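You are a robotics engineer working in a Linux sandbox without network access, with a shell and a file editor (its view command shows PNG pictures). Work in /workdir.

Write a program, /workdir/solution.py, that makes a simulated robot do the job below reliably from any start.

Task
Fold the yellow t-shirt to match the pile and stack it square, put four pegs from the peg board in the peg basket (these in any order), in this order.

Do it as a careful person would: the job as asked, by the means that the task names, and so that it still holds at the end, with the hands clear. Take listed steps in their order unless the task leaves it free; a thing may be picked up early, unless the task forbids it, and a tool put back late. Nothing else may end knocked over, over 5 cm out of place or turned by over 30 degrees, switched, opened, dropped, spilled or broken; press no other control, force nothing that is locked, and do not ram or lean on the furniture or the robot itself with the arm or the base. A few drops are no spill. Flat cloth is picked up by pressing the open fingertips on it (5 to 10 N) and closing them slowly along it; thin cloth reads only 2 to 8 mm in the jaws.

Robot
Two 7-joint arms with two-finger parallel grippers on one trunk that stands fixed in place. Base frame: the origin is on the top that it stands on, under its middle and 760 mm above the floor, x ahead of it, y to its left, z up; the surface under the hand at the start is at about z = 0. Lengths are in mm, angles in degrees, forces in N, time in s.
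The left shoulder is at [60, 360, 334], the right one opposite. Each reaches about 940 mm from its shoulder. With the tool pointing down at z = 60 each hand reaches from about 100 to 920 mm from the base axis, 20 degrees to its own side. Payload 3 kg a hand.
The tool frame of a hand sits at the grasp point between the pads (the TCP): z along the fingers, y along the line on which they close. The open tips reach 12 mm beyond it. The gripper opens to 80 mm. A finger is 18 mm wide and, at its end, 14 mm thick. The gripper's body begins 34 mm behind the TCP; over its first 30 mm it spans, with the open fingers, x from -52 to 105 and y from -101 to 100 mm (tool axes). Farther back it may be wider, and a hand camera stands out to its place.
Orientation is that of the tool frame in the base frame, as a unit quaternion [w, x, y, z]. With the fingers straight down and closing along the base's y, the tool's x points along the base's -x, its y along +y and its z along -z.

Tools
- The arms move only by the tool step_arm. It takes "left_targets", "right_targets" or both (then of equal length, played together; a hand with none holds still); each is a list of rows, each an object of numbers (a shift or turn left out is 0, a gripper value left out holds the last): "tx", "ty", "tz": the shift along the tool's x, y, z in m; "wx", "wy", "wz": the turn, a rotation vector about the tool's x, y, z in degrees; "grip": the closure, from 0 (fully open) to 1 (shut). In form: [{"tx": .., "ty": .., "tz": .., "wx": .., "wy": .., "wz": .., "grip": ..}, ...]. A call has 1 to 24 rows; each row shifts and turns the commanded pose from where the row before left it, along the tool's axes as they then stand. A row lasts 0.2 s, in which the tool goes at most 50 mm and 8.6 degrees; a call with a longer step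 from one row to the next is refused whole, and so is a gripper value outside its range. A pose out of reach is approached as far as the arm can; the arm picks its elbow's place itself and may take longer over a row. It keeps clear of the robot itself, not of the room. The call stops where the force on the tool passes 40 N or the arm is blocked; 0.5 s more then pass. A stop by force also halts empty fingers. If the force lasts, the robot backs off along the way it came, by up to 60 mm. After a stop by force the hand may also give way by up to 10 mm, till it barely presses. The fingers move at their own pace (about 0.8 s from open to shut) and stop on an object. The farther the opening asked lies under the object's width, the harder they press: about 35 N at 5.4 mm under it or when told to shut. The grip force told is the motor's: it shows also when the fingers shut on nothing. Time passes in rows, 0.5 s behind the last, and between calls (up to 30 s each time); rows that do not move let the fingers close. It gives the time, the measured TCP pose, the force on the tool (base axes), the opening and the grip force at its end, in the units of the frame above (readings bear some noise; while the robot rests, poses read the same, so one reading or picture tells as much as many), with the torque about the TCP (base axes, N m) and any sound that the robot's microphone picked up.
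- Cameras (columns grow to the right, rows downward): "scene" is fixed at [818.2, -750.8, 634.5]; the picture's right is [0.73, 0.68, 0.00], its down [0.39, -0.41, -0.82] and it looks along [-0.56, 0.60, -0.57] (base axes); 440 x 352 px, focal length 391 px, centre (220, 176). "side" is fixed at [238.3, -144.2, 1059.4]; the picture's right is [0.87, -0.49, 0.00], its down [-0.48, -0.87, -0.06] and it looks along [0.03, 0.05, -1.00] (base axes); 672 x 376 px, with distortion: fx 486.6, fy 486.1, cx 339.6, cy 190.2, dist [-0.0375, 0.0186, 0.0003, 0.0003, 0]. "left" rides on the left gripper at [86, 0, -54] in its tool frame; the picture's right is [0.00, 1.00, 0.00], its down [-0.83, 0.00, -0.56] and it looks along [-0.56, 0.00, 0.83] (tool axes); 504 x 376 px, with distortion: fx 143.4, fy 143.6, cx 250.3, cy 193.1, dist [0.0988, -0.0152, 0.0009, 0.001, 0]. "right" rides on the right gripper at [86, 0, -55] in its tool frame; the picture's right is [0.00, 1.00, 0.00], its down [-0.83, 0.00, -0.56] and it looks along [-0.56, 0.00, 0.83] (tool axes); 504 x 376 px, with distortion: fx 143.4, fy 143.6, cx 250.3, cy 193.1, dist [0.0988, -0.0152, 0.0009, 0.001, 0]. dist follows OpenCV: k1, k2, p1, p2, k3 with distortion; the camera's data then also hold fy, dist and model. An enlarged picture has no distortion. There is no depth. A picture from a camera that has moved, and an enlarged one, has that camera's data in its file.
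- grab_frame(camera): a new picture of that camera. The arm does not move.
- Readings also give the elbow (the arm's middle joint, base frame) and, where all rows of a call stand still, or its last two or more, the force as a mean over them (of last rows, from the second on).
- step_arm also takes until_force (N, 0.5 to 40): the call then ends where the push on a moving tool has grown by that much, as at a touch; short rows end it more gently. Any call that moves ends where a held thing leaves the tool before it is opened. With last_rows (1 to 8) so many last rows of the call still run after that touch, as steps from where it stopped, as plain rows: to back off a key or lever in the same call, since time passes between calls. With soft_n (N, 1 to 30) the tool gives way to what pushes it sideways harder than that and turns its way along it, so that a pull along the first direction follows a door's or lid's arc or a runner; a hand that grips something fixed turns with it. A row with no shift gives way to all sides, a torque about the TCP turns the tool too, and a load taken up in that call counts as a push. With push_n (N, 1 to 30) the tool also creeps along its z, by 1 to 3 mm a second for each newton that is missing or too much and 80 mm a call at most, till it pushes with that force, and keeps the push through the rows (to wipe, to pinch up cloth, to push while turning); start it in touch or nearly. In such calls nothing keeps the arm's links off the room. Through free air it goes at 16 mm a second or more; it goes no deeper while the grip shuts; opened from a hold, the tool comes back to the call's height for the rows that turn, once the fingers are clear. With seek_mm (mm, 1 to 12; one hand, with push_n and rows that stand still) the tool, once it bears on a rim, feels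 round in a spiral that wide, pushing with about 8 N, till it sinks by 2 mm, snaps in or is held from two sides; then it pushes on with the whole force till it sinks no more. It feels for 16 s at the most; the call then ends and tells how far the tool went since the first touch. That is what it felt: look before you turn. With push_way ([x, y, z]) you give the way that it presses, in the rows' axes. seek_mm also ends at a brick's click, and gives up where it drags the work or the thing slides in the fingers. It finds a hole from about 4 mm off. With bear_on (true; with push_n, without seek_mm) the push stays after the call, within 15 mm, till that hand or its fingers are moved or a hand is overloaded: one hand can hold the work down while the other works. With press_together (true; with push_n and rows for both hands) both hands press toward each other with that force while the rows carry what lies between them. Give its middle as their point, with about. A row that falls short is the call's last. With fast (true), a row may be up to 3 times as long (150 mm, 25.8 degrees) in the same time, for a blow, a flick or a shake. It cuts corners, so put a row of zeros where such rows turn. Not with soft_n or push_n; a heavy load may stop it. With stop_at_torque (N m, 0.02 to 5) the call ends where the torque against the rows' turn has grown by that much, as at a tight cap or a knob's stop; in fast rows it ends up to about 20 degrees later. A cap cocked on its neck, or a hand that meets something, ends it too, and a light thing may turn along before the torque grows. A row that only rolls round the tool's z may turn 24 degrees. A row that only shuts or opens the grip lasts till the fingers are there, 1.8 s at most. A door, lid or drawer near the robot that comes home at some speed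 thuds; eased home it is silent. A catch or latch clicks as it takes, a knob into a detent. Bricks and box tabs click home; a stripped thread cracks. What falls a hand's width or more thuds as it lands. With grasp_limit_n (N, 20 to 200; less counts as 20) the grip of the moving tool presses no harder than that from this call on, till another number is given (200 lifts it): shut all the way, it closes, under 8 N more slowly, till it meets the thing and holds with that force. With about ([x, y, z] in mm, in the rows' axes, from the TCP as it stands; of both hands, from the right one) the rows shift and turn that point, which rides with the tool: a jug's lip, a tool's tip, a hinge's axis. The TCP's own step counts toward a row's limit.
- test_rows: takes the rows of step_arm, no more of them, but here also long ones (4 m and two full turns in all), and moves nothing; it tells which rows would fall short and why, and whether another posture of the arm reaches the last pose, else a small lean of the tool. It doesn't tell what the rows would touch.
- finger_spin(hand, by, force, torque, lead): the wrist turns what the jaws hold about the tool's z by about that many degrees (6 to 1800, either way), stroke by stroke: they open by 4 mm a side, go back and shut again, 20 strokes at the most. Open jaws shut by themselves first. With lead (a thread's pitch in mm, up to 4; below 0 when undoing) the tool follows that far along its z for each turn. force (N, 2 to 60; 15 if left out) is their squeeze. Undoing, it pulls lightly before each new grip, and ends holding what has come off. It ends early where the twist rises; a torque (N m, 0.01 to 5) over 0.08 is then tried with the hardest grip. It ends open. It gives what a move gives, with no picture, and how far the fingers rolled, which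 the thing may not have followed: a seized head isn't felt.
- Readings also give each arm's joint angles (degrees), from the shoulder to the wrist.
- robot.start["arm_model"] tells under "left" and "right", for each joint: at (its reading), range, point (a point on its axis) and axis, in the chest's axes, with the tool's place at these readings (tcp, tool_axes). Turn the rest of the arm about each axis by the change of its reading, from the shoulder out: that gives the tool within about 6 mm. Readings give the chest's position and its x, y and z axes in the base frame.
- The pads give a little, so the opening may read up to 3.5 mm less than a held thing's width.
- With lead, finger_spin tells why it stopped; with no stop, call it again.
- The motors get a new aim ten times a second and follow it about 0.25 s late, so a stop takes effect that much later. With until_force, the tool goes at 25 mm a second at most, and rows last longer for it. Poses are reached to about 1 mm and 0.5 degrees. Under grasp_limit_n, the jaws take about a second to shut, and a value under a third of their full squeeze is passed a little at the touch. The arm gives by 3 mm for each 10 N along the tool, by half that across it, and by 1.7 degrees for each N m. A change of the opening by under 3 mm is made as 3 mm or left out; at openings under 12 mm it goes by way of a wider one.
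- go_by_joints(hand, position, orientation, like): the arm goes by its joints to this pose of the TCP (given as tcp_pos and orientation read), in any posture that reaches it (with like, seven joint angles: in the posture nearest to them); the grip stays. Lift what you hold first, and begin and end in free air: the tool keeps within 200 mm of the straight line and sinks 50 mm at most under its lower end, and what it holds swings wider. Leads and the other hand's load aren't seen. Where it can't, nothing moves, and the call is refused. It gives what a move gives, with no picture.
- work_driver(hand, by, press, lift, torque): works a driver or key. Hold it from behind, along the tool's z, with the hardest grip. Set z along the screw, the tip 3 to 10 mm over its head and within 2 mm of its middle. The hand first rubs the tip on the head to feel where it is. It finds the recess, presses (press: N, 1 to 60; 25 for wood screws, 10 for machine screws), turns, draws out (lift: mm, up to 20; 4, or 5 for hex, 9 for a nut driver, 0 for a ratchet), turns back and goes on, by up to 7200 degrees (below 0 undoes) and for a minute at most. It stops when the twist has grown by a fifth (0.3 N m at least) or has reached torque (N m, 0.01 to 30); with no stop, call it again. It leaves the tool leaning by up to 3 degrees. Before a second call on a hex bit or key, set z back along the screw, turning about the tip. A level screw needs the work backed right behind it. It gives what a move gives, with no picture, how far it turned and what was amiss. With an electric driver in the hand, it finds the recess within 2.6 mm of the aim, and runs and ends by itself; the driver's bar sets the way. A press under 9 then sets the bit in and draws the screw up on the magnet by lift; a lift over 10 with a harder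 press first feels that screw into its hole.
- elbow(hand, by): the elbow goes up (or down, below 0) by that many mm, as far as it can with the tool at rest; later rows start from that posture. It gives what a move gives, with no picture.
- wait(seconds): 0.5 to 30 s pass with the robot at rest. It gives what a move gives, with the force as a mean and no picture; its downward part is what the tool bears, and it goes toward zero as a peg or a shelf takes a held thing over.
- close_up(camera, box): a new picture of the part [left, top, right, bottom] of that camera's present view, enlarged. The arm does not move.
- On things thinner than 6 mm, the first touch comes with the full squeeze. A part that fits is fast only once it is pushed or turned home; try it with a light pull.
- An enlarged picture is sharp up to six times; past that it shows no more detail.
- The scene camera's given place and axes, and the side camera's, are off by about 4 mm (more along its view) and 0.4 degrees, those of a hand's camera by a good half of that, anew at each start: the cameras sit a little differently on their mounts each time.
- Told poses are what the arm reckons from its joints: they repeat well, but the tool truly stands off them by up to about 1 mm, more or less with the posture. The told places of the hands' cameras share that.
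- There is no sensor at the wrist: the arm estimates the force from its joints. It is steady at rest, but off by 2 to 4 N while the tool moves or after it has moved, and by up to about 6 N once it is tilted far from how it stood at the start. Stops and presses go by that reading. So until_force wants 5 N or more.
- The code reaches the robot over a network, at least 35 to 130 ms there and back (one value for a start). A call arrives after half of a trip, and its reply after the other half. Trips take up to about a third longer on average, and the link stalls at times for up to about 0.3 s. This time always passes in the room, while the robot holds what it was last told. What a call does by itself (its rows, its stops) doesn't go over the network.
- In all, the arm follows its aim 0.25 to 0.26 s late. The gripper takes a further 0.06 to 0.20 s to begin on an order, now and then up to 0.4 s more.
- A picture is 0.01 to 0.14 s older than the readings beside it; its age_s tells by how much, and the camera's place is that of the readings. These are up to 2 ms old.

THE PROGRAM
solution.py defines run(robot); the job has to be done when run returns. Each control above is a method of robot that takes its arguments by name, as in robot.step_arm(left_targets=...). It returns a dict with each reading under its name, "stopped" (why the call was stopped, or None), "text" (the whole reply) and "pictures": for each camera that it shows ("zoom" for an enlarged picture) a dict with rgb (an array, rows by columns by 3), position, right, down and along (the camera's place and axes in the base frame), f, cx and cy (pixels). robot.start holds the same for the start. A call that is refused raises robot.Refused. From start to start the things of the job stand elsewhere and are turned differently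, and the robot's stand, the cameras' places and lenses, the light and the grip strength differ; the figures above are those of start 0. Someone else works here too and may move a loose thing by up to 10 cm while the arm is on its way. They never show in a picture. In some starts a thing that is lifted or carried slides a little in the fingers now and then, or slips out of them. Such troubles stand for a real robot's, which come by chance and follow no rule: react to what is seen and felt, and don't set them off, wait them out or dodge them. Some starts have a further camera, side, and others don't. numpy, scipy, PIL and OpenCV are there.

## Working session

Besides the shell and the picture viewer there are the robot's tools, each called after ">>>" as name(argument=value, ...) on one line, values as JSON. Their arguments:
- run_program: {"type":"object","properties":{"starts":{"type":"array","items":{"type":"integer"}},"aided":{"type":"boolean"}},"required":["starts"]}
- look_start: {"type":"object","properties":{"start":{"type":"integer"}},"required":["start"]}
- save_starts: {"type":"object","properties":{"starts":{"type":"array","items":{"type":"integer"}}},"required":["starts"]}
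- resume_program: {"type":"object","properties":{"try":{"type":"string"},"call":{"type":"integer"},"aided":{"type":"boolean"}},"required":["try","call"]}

Start 0 reads:
time_s: 0.0
left_tcp_pos: [665.5, 6.5, 302.9]
left_orientation: [0.0, 0.0, 1.0, 0.0]
left_ft_force: [0.0, 0.0, 0.0]
left_wrist_torque: [0.0, 0.0, 0.0]
left_gripper_width: 80.1
left_grip_force: 0.1
left_joint angles: [25.8, 29.1, 5.7, 82.1, -3.0, 69.0, 31.9]
left_elbow: [259.0, 255.1, 570.1]
right_tcp_pos: [389.2, -472.0, 351.2]
right_orientation: [0.0, -0.001, 1.0, 0.0]
right_ft_force: [0.0, 0.0, 0.0]
right_wrist_torque: [0.0, 0.0, 0.0]
right_gripper_width: 80.1
right_grip_force: 0.1
right_joint angles: [-18.3, -37.2, -0.5, 150.7, -0.3, 66.5, -18.6]
right_elbow: [-59.0, -321.1, 636.0]
chest position: [0.1, -0.2, 334.0]
chest axes: [[1.0, 0.0004, 0.0], [-0.0004, 1.0, 0.0], [0.0, 0.0, 1.0]]
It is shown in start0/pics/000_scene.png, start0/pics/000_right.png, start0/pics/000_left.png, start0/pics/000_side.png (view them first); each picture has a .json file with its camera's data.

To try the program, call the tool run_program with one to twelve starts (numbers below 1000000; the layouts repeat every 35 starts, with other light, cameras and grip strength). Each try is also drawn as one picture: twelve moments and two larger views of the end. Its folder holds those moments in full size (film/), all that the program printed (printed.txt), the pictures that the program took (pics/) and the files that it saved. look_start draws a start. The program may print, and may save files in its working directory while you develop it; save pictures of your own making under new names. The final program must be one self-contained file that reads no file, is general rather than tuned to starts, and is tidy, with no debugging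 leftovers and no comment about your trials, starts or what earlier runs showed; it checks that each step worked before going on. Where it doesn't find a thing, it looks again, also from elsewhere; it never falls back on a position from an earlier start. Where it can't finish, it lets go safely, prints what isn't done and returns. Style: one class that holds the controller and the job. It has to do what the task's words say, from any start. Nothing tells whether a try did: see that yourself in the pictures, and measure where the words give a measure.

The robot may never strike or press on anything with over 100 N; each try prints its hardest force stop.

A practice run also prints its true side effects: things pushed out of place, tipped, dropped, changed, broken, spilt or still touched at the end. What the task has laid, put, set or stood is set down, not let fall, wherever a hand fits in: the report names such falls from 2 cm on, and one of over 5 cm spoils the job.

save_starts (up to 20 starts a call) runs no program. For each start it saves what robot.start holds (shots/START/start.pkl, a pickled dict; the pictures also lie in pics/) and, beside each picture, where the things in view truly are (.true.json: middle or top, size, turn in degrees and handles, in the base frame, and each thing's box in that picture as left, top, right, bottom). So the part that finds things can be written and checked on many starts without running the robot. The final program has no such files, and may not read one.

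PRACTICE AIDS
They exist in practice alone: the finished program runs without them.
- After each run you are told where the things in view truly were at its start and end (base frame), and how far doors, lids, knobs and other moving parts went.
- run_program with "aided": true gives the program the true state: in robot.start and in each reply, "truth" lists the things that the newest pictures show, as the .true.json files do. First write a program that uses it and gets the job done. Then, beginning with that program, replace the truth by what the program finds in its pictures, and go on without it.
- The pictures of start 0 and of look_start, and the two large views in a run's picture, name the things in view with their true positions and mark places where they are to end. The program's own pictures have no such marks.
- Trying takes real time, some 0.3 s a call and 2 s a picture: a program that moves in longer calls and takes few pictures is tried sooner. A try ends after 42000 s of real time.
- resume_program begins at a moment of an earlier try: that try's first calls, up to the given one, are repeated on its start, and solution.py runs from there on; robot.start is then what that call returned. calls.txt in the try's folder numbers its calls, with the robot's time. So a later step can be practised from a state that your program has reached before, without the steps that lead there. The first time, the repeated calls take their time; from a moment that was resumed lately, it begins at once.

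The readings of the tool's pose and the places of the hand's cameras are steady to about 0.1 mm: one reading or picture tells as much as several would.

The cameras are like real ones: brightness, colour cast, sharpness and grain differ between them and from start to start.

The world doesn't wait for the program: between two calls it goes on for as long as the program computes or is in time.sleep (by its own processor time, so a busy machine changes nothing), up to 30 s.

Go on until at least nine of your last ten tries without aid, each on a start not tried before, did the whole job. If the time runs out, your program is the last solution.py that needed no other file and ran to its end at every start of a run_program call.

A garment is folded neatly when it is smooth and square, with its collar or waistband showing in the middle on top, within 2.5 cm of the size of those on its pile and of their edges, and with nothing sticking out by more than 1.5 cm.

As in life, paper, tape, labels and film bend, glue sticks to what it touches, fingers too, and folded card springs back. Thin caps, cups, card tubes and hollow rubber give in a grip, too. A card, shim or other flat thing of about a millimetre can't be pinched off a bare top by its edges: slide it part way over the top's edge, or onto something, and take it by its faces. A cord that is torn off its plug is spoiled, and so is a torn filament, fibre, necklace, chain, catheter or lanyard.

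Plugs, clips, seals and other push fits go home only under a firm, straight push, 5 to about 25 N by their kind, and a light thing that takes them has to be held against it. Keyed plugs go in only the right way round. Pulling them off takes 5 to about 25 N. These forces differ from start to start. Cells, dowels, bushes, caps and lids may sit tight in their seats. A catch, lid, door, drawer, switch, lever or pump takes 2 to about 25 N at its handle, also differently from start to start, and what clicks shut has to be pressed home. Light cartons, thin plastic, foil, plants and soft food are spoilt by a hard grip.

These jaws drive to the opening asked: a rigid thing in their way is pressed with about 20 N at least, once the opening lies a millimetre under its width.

```bash
cd /workdir; ls -laR . | head -50; for f in start0/pics/*.json; do echo $f; cat $f; echo; done; nproc; free -g; python3 -V; pip list 2>/dev/null
```

```text
.:
total 16
drwxr-xr-x  4 agent agent 4096 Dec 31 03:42 .
drwxr-xr-x 22 root  root  4096 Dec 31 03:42 ..
drwxr-xr-x  2 agent agent 4096 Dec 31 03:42 pics
drwxr-xr-x  3 agent agent 4096 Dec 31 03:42 start0

./pics:
total 8
drwxr-xr-x 2 agent agent 4096 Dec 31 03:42 .
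drwxr-xr-x 4 agent agent 4096 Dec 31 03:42 ..

./start0:
total 12
drwxr-xr-x 3 agent agent 4096 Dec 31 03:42 .
drwxr-xr-x 4 agent agent 4096 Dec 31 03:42 ..
drwxr-xr-x 2 agent agent 4096 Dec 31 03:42 pics

./start0/pics:
total 1204
drwxr-xr-x 2 agent agent   4096 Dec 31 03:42 .
drwxr-xr-x 3 agent agent   4096 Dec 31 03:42 ..
-rw-r--r-- 1 agent agent    266 Jan  1  1970 000_left.json
-rw-r--r-- 1 agent agent 256335 Jan  1  1970 000_left.png
-rw-r--r-- 1 agent agent    272 Jan  1  1970 000_right.json
-rw-r--r-- 1 agent agent 282086 Jan  1  1970 000_right.png
-rw-r--r-- 1 agent agent    195 Jan  1  1970 000_scene.json
-rw-r--r-- 1 agent agent 282761 Jan  1  1970 000_scene.png
-rw-r--r-- 1 agent agent    275 Jan  1  1970 000_side.json
-rw-r--r-- 1 agent agent 377997 Jan  1  1970 000_side.png
start0/pics/000_left.json
{"position": [579.5, 6.4, 356.0], "right": [0.0007, 1.0, -0.0011], "down": [0.8273, -0.0, 0.5618], "along": [0.5618, -0.0013, -0.8273], "f": 143.4, "cx": 250.3, "cy": 193.1, "fy": 143.6, "dist": [0.0988, -0.0152, 0.0009, 0.001, 0], "model": "radial", "age_s": 0.037}
start0/pics/000_right.json
{"position": [303.6, -471.1, 405.1], "right": [-0.0002, 1.0, -0.0011], "down": [0.8273, 0.0007, 0.5618], "along": [0.5618, -0.0008, -0.8273], "f": 143.4, "cx": 250.3, "cy": 193.1, "fy": 143.6, "dist": [0.0988, -0.0152, 0.0009, 0.001, 0], "model": "radial", "age_s": 0.035}
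start0/pics/000_scene.json
{"position": [818.2, -750.8, 634.5], "right": [0.7305, 0.6829, 0.0], "down": [0.3873, -0.4143, -0.8236], "along": [-0.5624, 0.6016, -0.5672], "f": 391.4, "cx": 220.0, "cy": 176.0, "age_s": 0.045}
start0/pics/000_side.json
{"position": [238.3, -144.2, 1059.4], "right": [0.8745, -0.4851, 0.0], "down": [-0.4842, -0.8729, -0.0596], "along": [0.0289, 0.0521, -0.9982], "f": 486.6, "cx": 339.6, "cy": 190.2, "fy": 486.1, "dist": [-0.0375, 0.0186, 0.0003, 0.0003, 0], "model": "radial", "age_s": 0.029}
2
               total        used        free      shared  buff/cache   available
Mem:               3           0           3           0           0           3
Swap:              0           0           0
Python 3.13.15
```

View /workdir/start0/pics/000_scene.png

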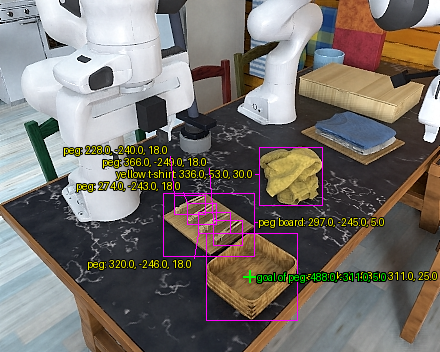

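View /workdir/start0/pics/000_side.png

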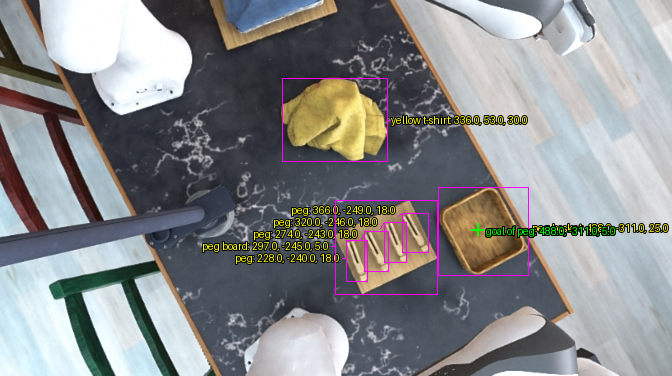

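View /workdir/start0/pics/000_left.png

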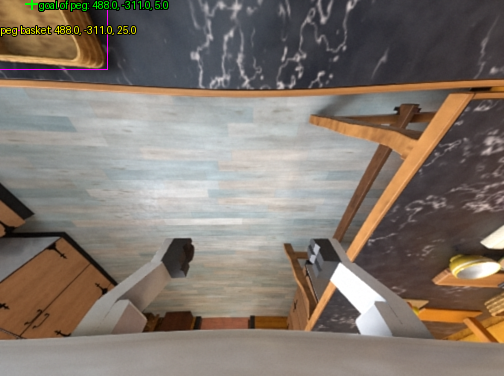

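View /workdir/start0/pics/000_right.png

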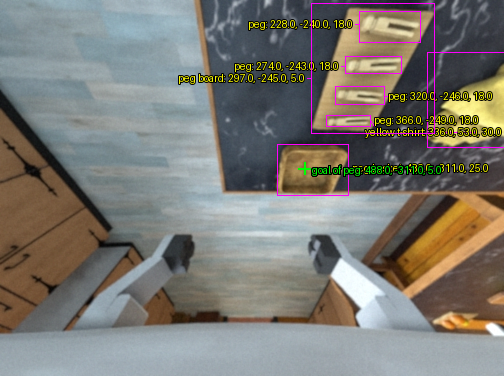

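>>> save_starts(starts=[0,1,2,3,4,5,6,7,8,9,10,11,12,13,14,15,16,17,18,19])

```text
shots/0: start.pkl, pics/000_scene.true.json, pics/000_right.true.json, pics/000_left.true.json, pics/000_side.true.json
shots/1: start.pkl, pics/000_scene.true.json, pics/000_right.true.json, pics/000_left.true.json, pics/000_side.true.json
shots/2: start.pkl, pics/000_scene.true.json, pics/000_right.true.json, pics/000_left.true.json, pics/000_side.true.json
shots/3: start.pkl, pics/000_scene.true.json, pics/000_right.true.json, pics/000_left.true.json, pics/000_side.true.json
shots/4: start.pkl, pics/000_scene.true.json, pics/000_right.true.json, pics/000_left.true.json, pics/000_side.true.json
shots/5: start.pkl, pics/000_scene.true.json, pics/000_right.true.json, pics/000_left.true.json, pics/000_side.true.json
shots/6: start.pkl, pics/000_scene.true.json, pics/000_right.true.json, pics/000_left.true.json, pics/000_side.true.json
shots/7: start.pkl, pics/000_scene.true.json, pics/000_right.true.json, pics/000_left.true.json, pics/000_side.true.json
shots/8: start.pkl, pics/000_scene.true.json, pics/000_right.true.json, pics/000_left.true.json, pics/000_side.true.json
shots/9: start.pkl, pics/000_scene.true.json, pics/000_right.true.json, pics/000_left.true.json, pics/000_side.true.json
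shots/10: start.pkl, pics/000_scene.true.json, pics/000_right.true.json, pics/000_left.true.json, pics/000_side.true.json
shots/11: start.pkl, pics/000_scene.true.json, pics/000_right.true.json, pics/000_left.true.json, pics/000_side.true.json
shots/12: start.pkl, pics/000_scene.true.json, pics/000_right.true.json, pics/000_left.true.json, pics/000_side.true.json
shots/13: start.pkl, pics/000_scene.true.json, pics/000_right.true.json, pics/000_left.true.json, pics/000_side.true.json
shots/14: start.pkl, pics/000_scene.true.json, pics/000_right.true.json, pics/000_left.true.json, pics/000_side.true.json
shots/15: start.pkl, pics/000_scene.true.json, pics/000_right.true.json, pics/000_left.true.json, pics/000_side.true.json
shots/16: start.pkl, pics/000_scene.true.json, pics/000_right.true.json, pics/000_left.true.json, pics/000_side.true.json
shots/17: start.pkl, pics/000_scene.true.json, pics/000_right.true.json, pics/000_left.true.json, pics/000_side.true.json
shots/18: start.pkl, pics/000_scene.true.json, pics/000_right.true.json, pics/000_left.true.json, pics/000_side.true.json
shots/19: start.pkl, pics/000_scene.true.json, pics/000_right.true.json, pics/000_left.true.json, pics/000_side.true.json
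```

>>> look_start(start=1)

```text
time_s: 0.0
left_tcp_pos: [556.0, -65.9, 300.2]
left_orientation: [0.0, -0.001, 1.0, 0.0]
left_ft_force: [0.0, 0.0, 0.0]
left_wrist_torque: [0.0, 0.0, 0.0]
left_gripper_width: 80.0
left_grip_force: 0.0
left_joint angles: [37.0, 19.9, 4.2, 96.3, -1.6, 63.8, 41.7]
left_elbow: [204.0, 243.9, 603.1]
right_tcp_pos: [397.8, -412.3, 283.2]
right_orientation: [0.001, -0.001, 1.0, 0.0]
right_ft_force: [0.0, 0.0, 0.0]
right_wrist_torque: [0.0, 0.0, 0.0]
right_gripper_width: 80.0
right_grip_force: 0.1
right_joint angles: [-10.0, -34.1, 1.2, 158.9, 0.9, 55.1, -9.6]
right_elbow: [-47.0, -339.1, 641.9]
chest position: [0.1, -0.2, 333.9]
chest axes: [[1.0, 0.0004, 0.0], [-0.0004, 1.0, 0.0], [0.0, 0.0, 1.0]]
pictures: runs/002_start1/pics/000_scene.png, runs/002_start1/pics/000_right.png, runs/002_start1/pics/000_left.png, runs/002_start1/pics/000_side.png
```

>>> save_starts(starts=[20,21,22,23,24,25,26,27,28,29,30,31,32,33,34,35,36,37,38,39])

```text
shots/20: start.pkl, pics/000_scene.true.json, pics/000_right.true.json, pics/000_left.true.json, pics/000_side.true.json
shots/21: start.pkl, pics/000_scene.true.json, pics/000_right.true.json, pics/000_left.true.json, pics/000_side.true.json
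shots/22: start.pkl, pics/000_scene.true.json, pics/000_right.true.json, pics/000_left.true.json, pics/000_side.true.json
shots/23: start.pkl, pics/000_scene.true.json, pics/000_right.true.json, pics/000_left.true.json, pics/000_side.true.json
shots/24: start.pkl, pics/000_scene.true.json, pics/000_right.true.json, pics/000_left.true.json, pics/000_side.true.json
shots/25: start.pkl, pics/000_scene.true.json, pics/000_right.true.json, pics/000_left.true.json, pics/000_side.true.json
shots/26: start.pkl, pics/000_scene.true.json, pics/000_right.true.json, pics/000_left.true.json, pics/000_side.true.json
shots/27: start.pkl, pics/000_scene.true.json, pics/000_right.true.json, pics/000_left.true.json, pics/000_side.true.json
shots/28: start.pkl, pics/000_scene.true.json, pics/000_right.true.json, pics/000_left.true.json, pics/000_side.true.json
shots/29: start.pkl, pics/000_scene.true.json, pics/000_right.true.json, pics/000_left.true.json, pics/000_side.true.json
shots/30: start.pkl, pics/000_scene.true.json, pics/000_right.true.json, pics/000_left.true.json, pics/000_side.true.json
shots/31: start.pkl, pics/000_scene.true.json, pics/000_right.true.json, pics/000_left.true.json, pics/000_side.true.json
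shots/32: start.pkl, pics/000_scene.true.json, pics/000_right.true.json, pics/000_left.true.json, pics/000_side.true.json
shots/33: start.pkl, pics/000_scene.true.json, pics/000_right.true.json, pics/000_left.true.json, pics/000_side.true.json
shots/34: start.pkl, pics/000_scene.true.json, pics/000_right.true.json, pics/000_left.true.json, pics/000_side.true.json
shots/35: start.pkl, pics/000_scene.true.json, pics/000_right.true.json, pics/000_left.true.json, pics/000_side.true.json
shots/36: start.pkl, pics/000_scene.true.json, pics/000_right.true.json, pics/000_left.true.json, pics/000_side.true.json
shots/37: start.pkl, pics/000_scene.true.json, pics/000_right.true.json, pics/000_left.true.json, pics/000_side.true.json
shots/38: start.pkl, pics/000_scene.true.json, pics/000_right.true.json, pics/000_left.true.json, pics/000_side.true.json
shots/39: start.pkl, pics/000_scene.true.json, pics/000_right.true.json, pics/000_left.true.json, pics/000_side.true.json
```

```bash
cd /workdir; ls shots/0 shots/0/pics; cat shots/0/pics/000_scene.true.json; echo; cat shots/0/pics/000_side.true.json; python3 -c "
import pickle
d=pickle.load(open('shots/0/start.pkl','rb'))
for k,v in d.items():
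    if k=='pictures':
        for c,p in v.items(): print(c,{a:(b if a!='rgb' else b.shape) for a,b in p.items()})
    else: print(k,v)
"; python3 -c "
import numpy, scipy, cv2, PIL; print(numpy.__version__, scipy.__version__, cv2.__version__, PIL.__version__)"; python3 -c "help('modules')" | head -100; which gcc g++ cc clang
```

```text
shots/0:
pics
start.pkl

shots/0/pics:
000_left.json
000_left.png
000_left.true.json
000_right.json
000_right.png
000_right.true.json
000_scene.json
000_scene.png
000_scene.true.json
000_side.json
000_side.png
000_side.true.json
{"time_s": 0.0, "things": [{"name": "yellow t-shirt", "centre": [336.0, 53.0, 30.0], "corners": [[227.0, 54.0, 11.0], [376.0, -61.0, 8.0], [432.0, 35.0, 3.0], [322.0, 142.0, 9.0]], "top_z": 98.0, "own_corners": [[265.0, 45.0, 2.0], [320.0, 51.0, 1.0], [372.0, -49.0, 1.0], [276.0, 128.0, 1.0]], "lies_open": 0.2, "neck": [423.0, 26.0, 4.0], "box": [259, 147, 322, 205]}, {"name": "peg", "centre": [274.0, -243.0, 18.0], "size": [88.0, 16.0, 16.0], "yaw": 88.0, "tilt": 0, "foot_top_z": [10.0, 26.0], "box": [187, 203, 216, 224]}, {"name": "peg basket", "top": [488.0, -311.0, 5.0], "size": [142.0, 122.0], "yaw": 89.0}, {"name": "peg", "centre": [320.0, -246.0, 18.0], "size": [88.0, 16.0, 16.0], "yaw": 83.0, "tilt": 0, "foot_top_z": [10.0, 26.0], "box": [198, 212, 230, 233]}, {"name": "peg", "centre": [366.0, -249.0, 18.0], "size": [88.0, 16.0, 16.0], "yaw": 90.0, "tilt": 0, "foot_top_z": [10.0, 26.0], "box": [213, 220, 242, 245]}, {"name": "peg", "centre": [228.0, -240.0, 18.0], "size": [88.0, 16.0, 16.0], "yaw": 81.0, "tilt": 0, "foot_top_z": [10.0, 26.0], "box": [174, 195, 205, 214]}, {"name": "peg basket", "centre": [488.0, -311.0, 25.0], "size": [150.0, 130.0, 50.0], "yaw": 89.0, "tilt": 0, "foot_top_z": [0.0, 50.0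], "box": [206, 233, 297, 320]}, {"name": "peg board", "centre": [297.0, -245.0, 5.0], "size": [140.0, 180.0, 10.0], "yaw": 86.0, "tilt": 0, "foot_top_z": [0.0, 10.0], "box": [163, 193, 254, 256]}]}
{"time_s": 0.0, "things": [{"name": "yellow t-shirt", "centre": [336.0, 53.0, 30.0], "corners": [[227.0, 54.0, 11.0], [376.0, -61.0, 8.0], [432.0, 35.0, 3.0], [322.0, 142.0, 9.0]], "top_z": 98.0, "own_corners": [[265.0, 45.0, 2.0], [320.0, 51.0, 1.0], [372.0, -49.0, 1.0], [276.0, 128.0, 1.0]], "lies_open": 0.2, "neck": [423.0, 26.0, 4.0], "box": [282, 78, 387, 161]}, {"name": "peg", "centre": [274.0, -243.0, 18.0], "size": [88.0, 16.0, 16.0], "yaw": 88.0, "tilt": 0, "foot_top_z": [10.0, 26.0], "box": [364, 231, 388, 271]}, {"name": "peg basket", "top": [488.0, -311.0, 5.0], "size": [142.0, 122.0], "yaw": 89.0}, {"name": "peg", "centre": [320.0, -246.0, 18.0], "size": [88.0, 16.0, 16.0], "yaw": 83.0, "tilt": 0, "foot_top_z": [10.0, 26.0], "box": [384, 222, 406, 262]}, {"name": "peg", "centre": [366.0, -249.0, 18.0], "size": [88.0, 16.0, 16.0], "yaw": 90.0, "tilt": 0, "foot_top_z": [10.0, 26.0], "box": [402, 213, 428, 252]}, {"name": "peg", "centre": [228.0, -240.0, 18.0], "size": [88.0, 16.0, 16.0], "yaw": 81.0, "tilt": 0, "foot_top_z": [10.0, 26.0], "box": [346, 240, 367, 281]}, {"name": "peg basket", "centre": [488.0, -311.0, 25.0], "size": [150.0, 130.0, 50.0], "yaw": 89.0, "tilt": 0, "foot_top_z": [0.0, 50.0], "box": [438, 187, 528, 275]}, {"name": "peg board", "centre": [297.0, -245.0, 5.0], "size": [140.0, 180.0, 10.0], "yaw": 86.0, "tilt": 0, "foot_top_z": [0.0, 10.0], "box": [335, 200, 437, 294]}]}stopped None
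text time_s: 0.0
left_tcp_pos: [665.5, 6.5, 302.9]
left_orientation: [0.0, 0.0, 1.0, 0.0]
left_ft_force: [0.0, 0.0, 0.0]
left_wrist_torque: [0.0, 0.0, 0.0]
left_gripper_width: 80.1
left_grip_force: 0.1
left_joint angles: [25.8, 29.1, 5.7, 82.1, -3.0, 69.0, 31.9]
left_elbow: [259.0, 255.1, 570.1]
right_tcp_pos: [389.2, -472.0, 351.2]
right_orientation: [0.0, -0.001, 1.0, 0.0]
right_ft_force: [0.0, 0.0, 0.0]
right_wrist_torque: [0.0, 0.0, 0.0]
right_gripper_width: 80.1
right_grip_force: 0.1
right_joint angles: [-18.3, -37.2, -0.5, 150.7, -0.3, 66.5, -18.6]
right_elbow: [-59.0, -321.1, 636.0]
chest position: [0.1, -0.2, 334.0]
chest axes: [[1.0, 0.0004, 0.0], [-0.0004, 1.0, 0.0], [0.0, 0.0, 1.0]]
time_s 0.0
left_tcp_pos [665.5, 6.5, 302.9]
left_orientation [0.0, 0.0, 1.0, 0.0]
left_ft_force [0.0, 0.0, 0.0]
left_wrist_torque [0.0, 0.0, 0.0]
left_gripper_width 80.1
left_grip_force 0.1
left_joint angles [25.8, 29.1, 5.7, 82.1, -3.0, 69.0, 31.9]
left_elbow [259.0, 255.1, 570.1]
right_tcp_pos [389.2, -472.0, 351.2]
right_orientation [0.0, -0.001, 1.0, 0.0]
right_ft_force [0.0, 0.0, 0.0]
right_wrist_torque [0.0, 0.0, 0.0]
right_gripper_width 80.1
right_grip_force 0.1
right_joint angles [-18.3, -37.2, -0.5, 150.7, -0.3, 66.5, -18.6]
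right_elbow [-59.0, -321.1, 636.0]
chest position [0.1, -0.2, 334.0]
chest axes [[1.0, 0.0004, 0.0], [-0.0004, 1.0, 0.0], [0.0, 0.0, 1.0]]
scene {'position': array([ 818.2, -750.8,  634.5]), 'right': array([0.7305, 0.6829, 0.    ]), 'down': array([ 0.3873, -0.4143, -0.8236]), 'along': array([-0.5624,  0.6016, -0.5672]), 'f': 391.4, 'cx': 220.0, 'cy': 176.0, 'age_s': 0.045, 'rgb': (352, 440, 3)}
right {'position': array([ 303.6, -471.1,  405.1]), 'right': array([-2.0e-04,  1.0e+00, -1.1e-03]), 'down': array([8.273e-01, 7.000e-04, 5.618e-01]), 'along': array([ 5.618e-01, -8.000e-04, -8.273e-01]), 'f': 143.4, 'cx': 250.3, 'cy': 193.1, 'fy': 143.6, 'dist': array([ 0.0988, -0.0152,  0.0009,  0.001 ,  0.    ]), 'model': 'radial', 'age_s': 0.035, 'rgb': (376, 504, 3)}
left {'position': array([579.5,   6.4, 356. ]), 'right': array([ 7.0e-04,  1.0e+00, -1.1e-03]), 'down': array([ 0.8273, -0.    ,  0.5618]), 'along': array([ 0.5618, -0.0013, -0.8273]), 'f': 143.4, 'cx': 250.3, 'cy': 193.1, 'fy': 143.6, 'dist': array([ 0.0988, -0.0152,  0.0009,  0.001 ,  0.    ]), 'model': 'radial', 'age_s': 0.037, 'rgb': (376, 504, 3)}
side {'position': array([ 238.3, -144.2, 1059.4]), 'right': array([ 0.8745, -0.4851,  0.    ]), 'down': array([-0.4842, -0.8729, -0.0596]), 'along': array([ 0.0289,  0.0521, -0.9982]), 'f': 486.6, 'cx': 339.6, 'cy': 190.2, 'fy': 486.1, 'dist': array([-0.0375,  0.0186,  0.0003,  0.0003,  0.    ]), 'model': 'radial', 'age_s': 0.029, 'rgb': (376, 672, 3)}
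arm_model {'left': {'at': [25.84, 29.06, 5.73, 82.07, -2.98, 69.0, 31.94], 'range': [[-164.0, 164.0], [-99.0, 99.0], [-164.0, 164.0], [6.0, 174.0], [-164.0, 164.0], [-33.0, 179.0], [-209.0, 119.0]], 'point': [[60.0, 360.0, 0.0], [60.0, 360.0, 0.0], [198.1, 293.1, 276.3], [259.1, 254.4, 236.4], [590.8, 52.9, 175.8], [590.8, 52.9, 175.8], [665.5, 6.3, 68.8]], 'axis': [[0.0, 0.0, -1.0], [0.4359, 0.9, 0.0], [-0.4372, 0.2117, -0.8741], [0.5123, 0.8575, -0.0485], [-0.7925, 0.4937, 0.3581], [0.5288, 0.8488, 0.0], [-0.0003, 0.0001, 1.0]], 'slides': [False, False, False, False, False, False, False], 'tcp': [665.5, 6.3, -31.2], 'tool_axes': [[-1.0, -0.0003, -0.0003], [-0.0003, 1.0, -0.0001], [0.0003, -0.0001, -1.0]]}, 'right': {'at': [-18.27, -37.24, -0.51, 150.7, -0.33, 66.53, -18.61], 'range': [[-164.0, 164.0], [-99.0, 99.0], [-164.0, 164.0], [6.0, 174.0], [-164.0, 164.0], [-33.0, 179.0], [-209.0, 119.0]], 'point': [[60.0, -360.0, 0.0], [60.0, -360.0, 0.0], [-121.6, -300.0, 251.6], [-59.5, -321.3, 301.5], [305.5, -444.3, 224.4], [305.5, -444.3, 224.4], [388.9, -472.3, 117.4]], 'axis': [[0.0, 0.0, 1.0], [0.3136, 0.9496, 0.0], [-0.5747, 0.1898, 0.7961], [0.3203, 0.9473, 0.0054], [0.8697, -0.2918, -0.398], [0.3181, 0.948, 0.0001], [0.0003, 0.0, -1.0]], 'slides': [False, False, False, False, False, False, False], 'tcp': [389.0, -472.3, 17.4], 'tool_axes': [[-1.0, -0.001, -0.0003], [-0.001, 1.0, 0.0], [0.0003, 0.0, -1.0]]}}
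2.3.5 1.16.1 4.12.0 12.3.0

Please wait a moment while I gather a list of all available modules...

OpenGL              _stat               fcntl               readline
PIL                 _statistics         filecmp             reprlib
__future__          _string             fileinput           resource
__hello__           _strptime           fnmatch             rlcompleter
__phello__          _struct             fractions           robot_link
_abc                _suggestions        fsspec              runpy
_aix_support        _symtable           ftplib              sched
_android_support    _sysconfig          functools           scipy
_apple_support      _sysconfigdata__linux_x86_64-linux-gnu gc                  secrets
_ast                _testbuffer         genericpath         select
_asyncio            _testcapi           getopt              selectors
_bisect             _testclinic         getpass             shelve
_blake2             _testclinic_limited gettext             shlex
_bz2                _testexternalinspection glfw                shutil
_codecs             _testimportmultiple glob                signal
_codecs_cn          _testinternalcapi   graphlib            site
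_codecs_hk          _testlimitedcapi    grp                 smtplib
_codecs_iso2022     _testmultiphase     gzip                socket
_codecs_jp          _testsinglephase    hashlib             socketserver
_codecs_kr          _thread             heapq               sqlite3
_codecs_tw          _threading_local    hmac                sre_compile
_collections        _tokenize           html                sre_constants
_collections_abc    _tracemalloc        http                sre_parse
_colorize           _typing             idlelib             ssl
_compat_pickle      _uuid               imaplib             stat
_compression        _warnings           importlib           statistics
_contextvars        _weakref            importlib_resources string
_csv                _weakrefset         inspect             stringprep
_ctypes             _xxtestfuzz         io                  struct
_ctypes_test        _zoneinfo           ipaddress           subprocess
_curses             abc                 itertools           symtable
_curses_panel       absl                json                sys
_datetime           antigravity         keyword             sysconfig
_dbm                argparse            linecache           syslog
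_decimal            array               locale              tabnanny
_elementtree        ast                 logging             tarfile
_functools          asyncio             lzma                tempfile
_gdbm               atexit              mailbox             termios
_hashlib            base64              marshal             test
_heapq              bdb                 math                textwrap
_imp                binascii            mimetypes           this
_interpchannels     bisect              mmap                threading
_interpqueues       builtins            modulefinder        time
_interpreters       bz2                 mujoco              timeit
_io                 cProfile            multiprocessing     tkinter
_ios_support        calendar            netrc               token
_json               cmath               ntpath              tokenize
_locale             cmd                 nturl2path          tomllib
_lsprof             code                numbers             trace
_lzma               codecs              numpy               traceback
_markupbase         codeop              opcode              tracemalloc
_md5                collections         operator            tty
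_multibytecodec     colorsys            optparse            turtle
_multiprocessing    compileall          os                  turtledemo
_opcode             concurrent          pathlib             types
_opcode_metadata    configparser        pdb                 typing
_operator           contextlib          pickle              typing_extensions
_osx_support        contextvars         pickletools         unicodedata
_pickle             copy                pkgutil             unittest
_posixshmem         copyreg             platform            urllib
_posixsubprocess    csv                 plistlib            uuid
_py_abc             ctypes              poplib              venv
_pydatetime         curses              posix               warnings
_pydecimal          cv2                 posixpath           wave
_pyio               dataclasses         pprint              weakref
_pylong             datetime            profile             webbrowser
_pyrepl             dbm                 pstats              wsgiref
_queue              decimal             pty                 xml
_random             difflib             pwd                 xmlrpc
_sha1               dis                 py_compile          xxlimited
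_sha2               doctest             pyclbr              xxlimited_35
_sha3               email               pydoc               xxsubtype
_signal             encodings           pydoc_data          zipapp
_sitebuiltins       ensurepip           pyexpat             zipfile
_socket             enum                queue               zipimport
_sqlite3            errno               quopri              zipp
_sre                etils               random              zlib
_ssl                faulthandler        re                  zoneinfo

Enter any module name to get more help.  Or, type "modules spam" to search
for modules whose name or summary contain the string "spam".
which: no gcc in (/usr/local/sbin:/usr/local/bin:/usr/sbin:/usr/bin:/sbin:/bin)
which: no g++ in (/usr/local/sbin:/usr/local/bin:/usr/sbin:/usr/bin:/sbin:/bin)
which: no cc in (/usr/local/sbin:/usr/local/bin:/usr/sbin:/usr/bin:/sbin:/bin)
which: no clang in (/usr/local/sbin:/usr/local/bin:/usr/sbin:/usr/bin:/sbin:/bin)
```

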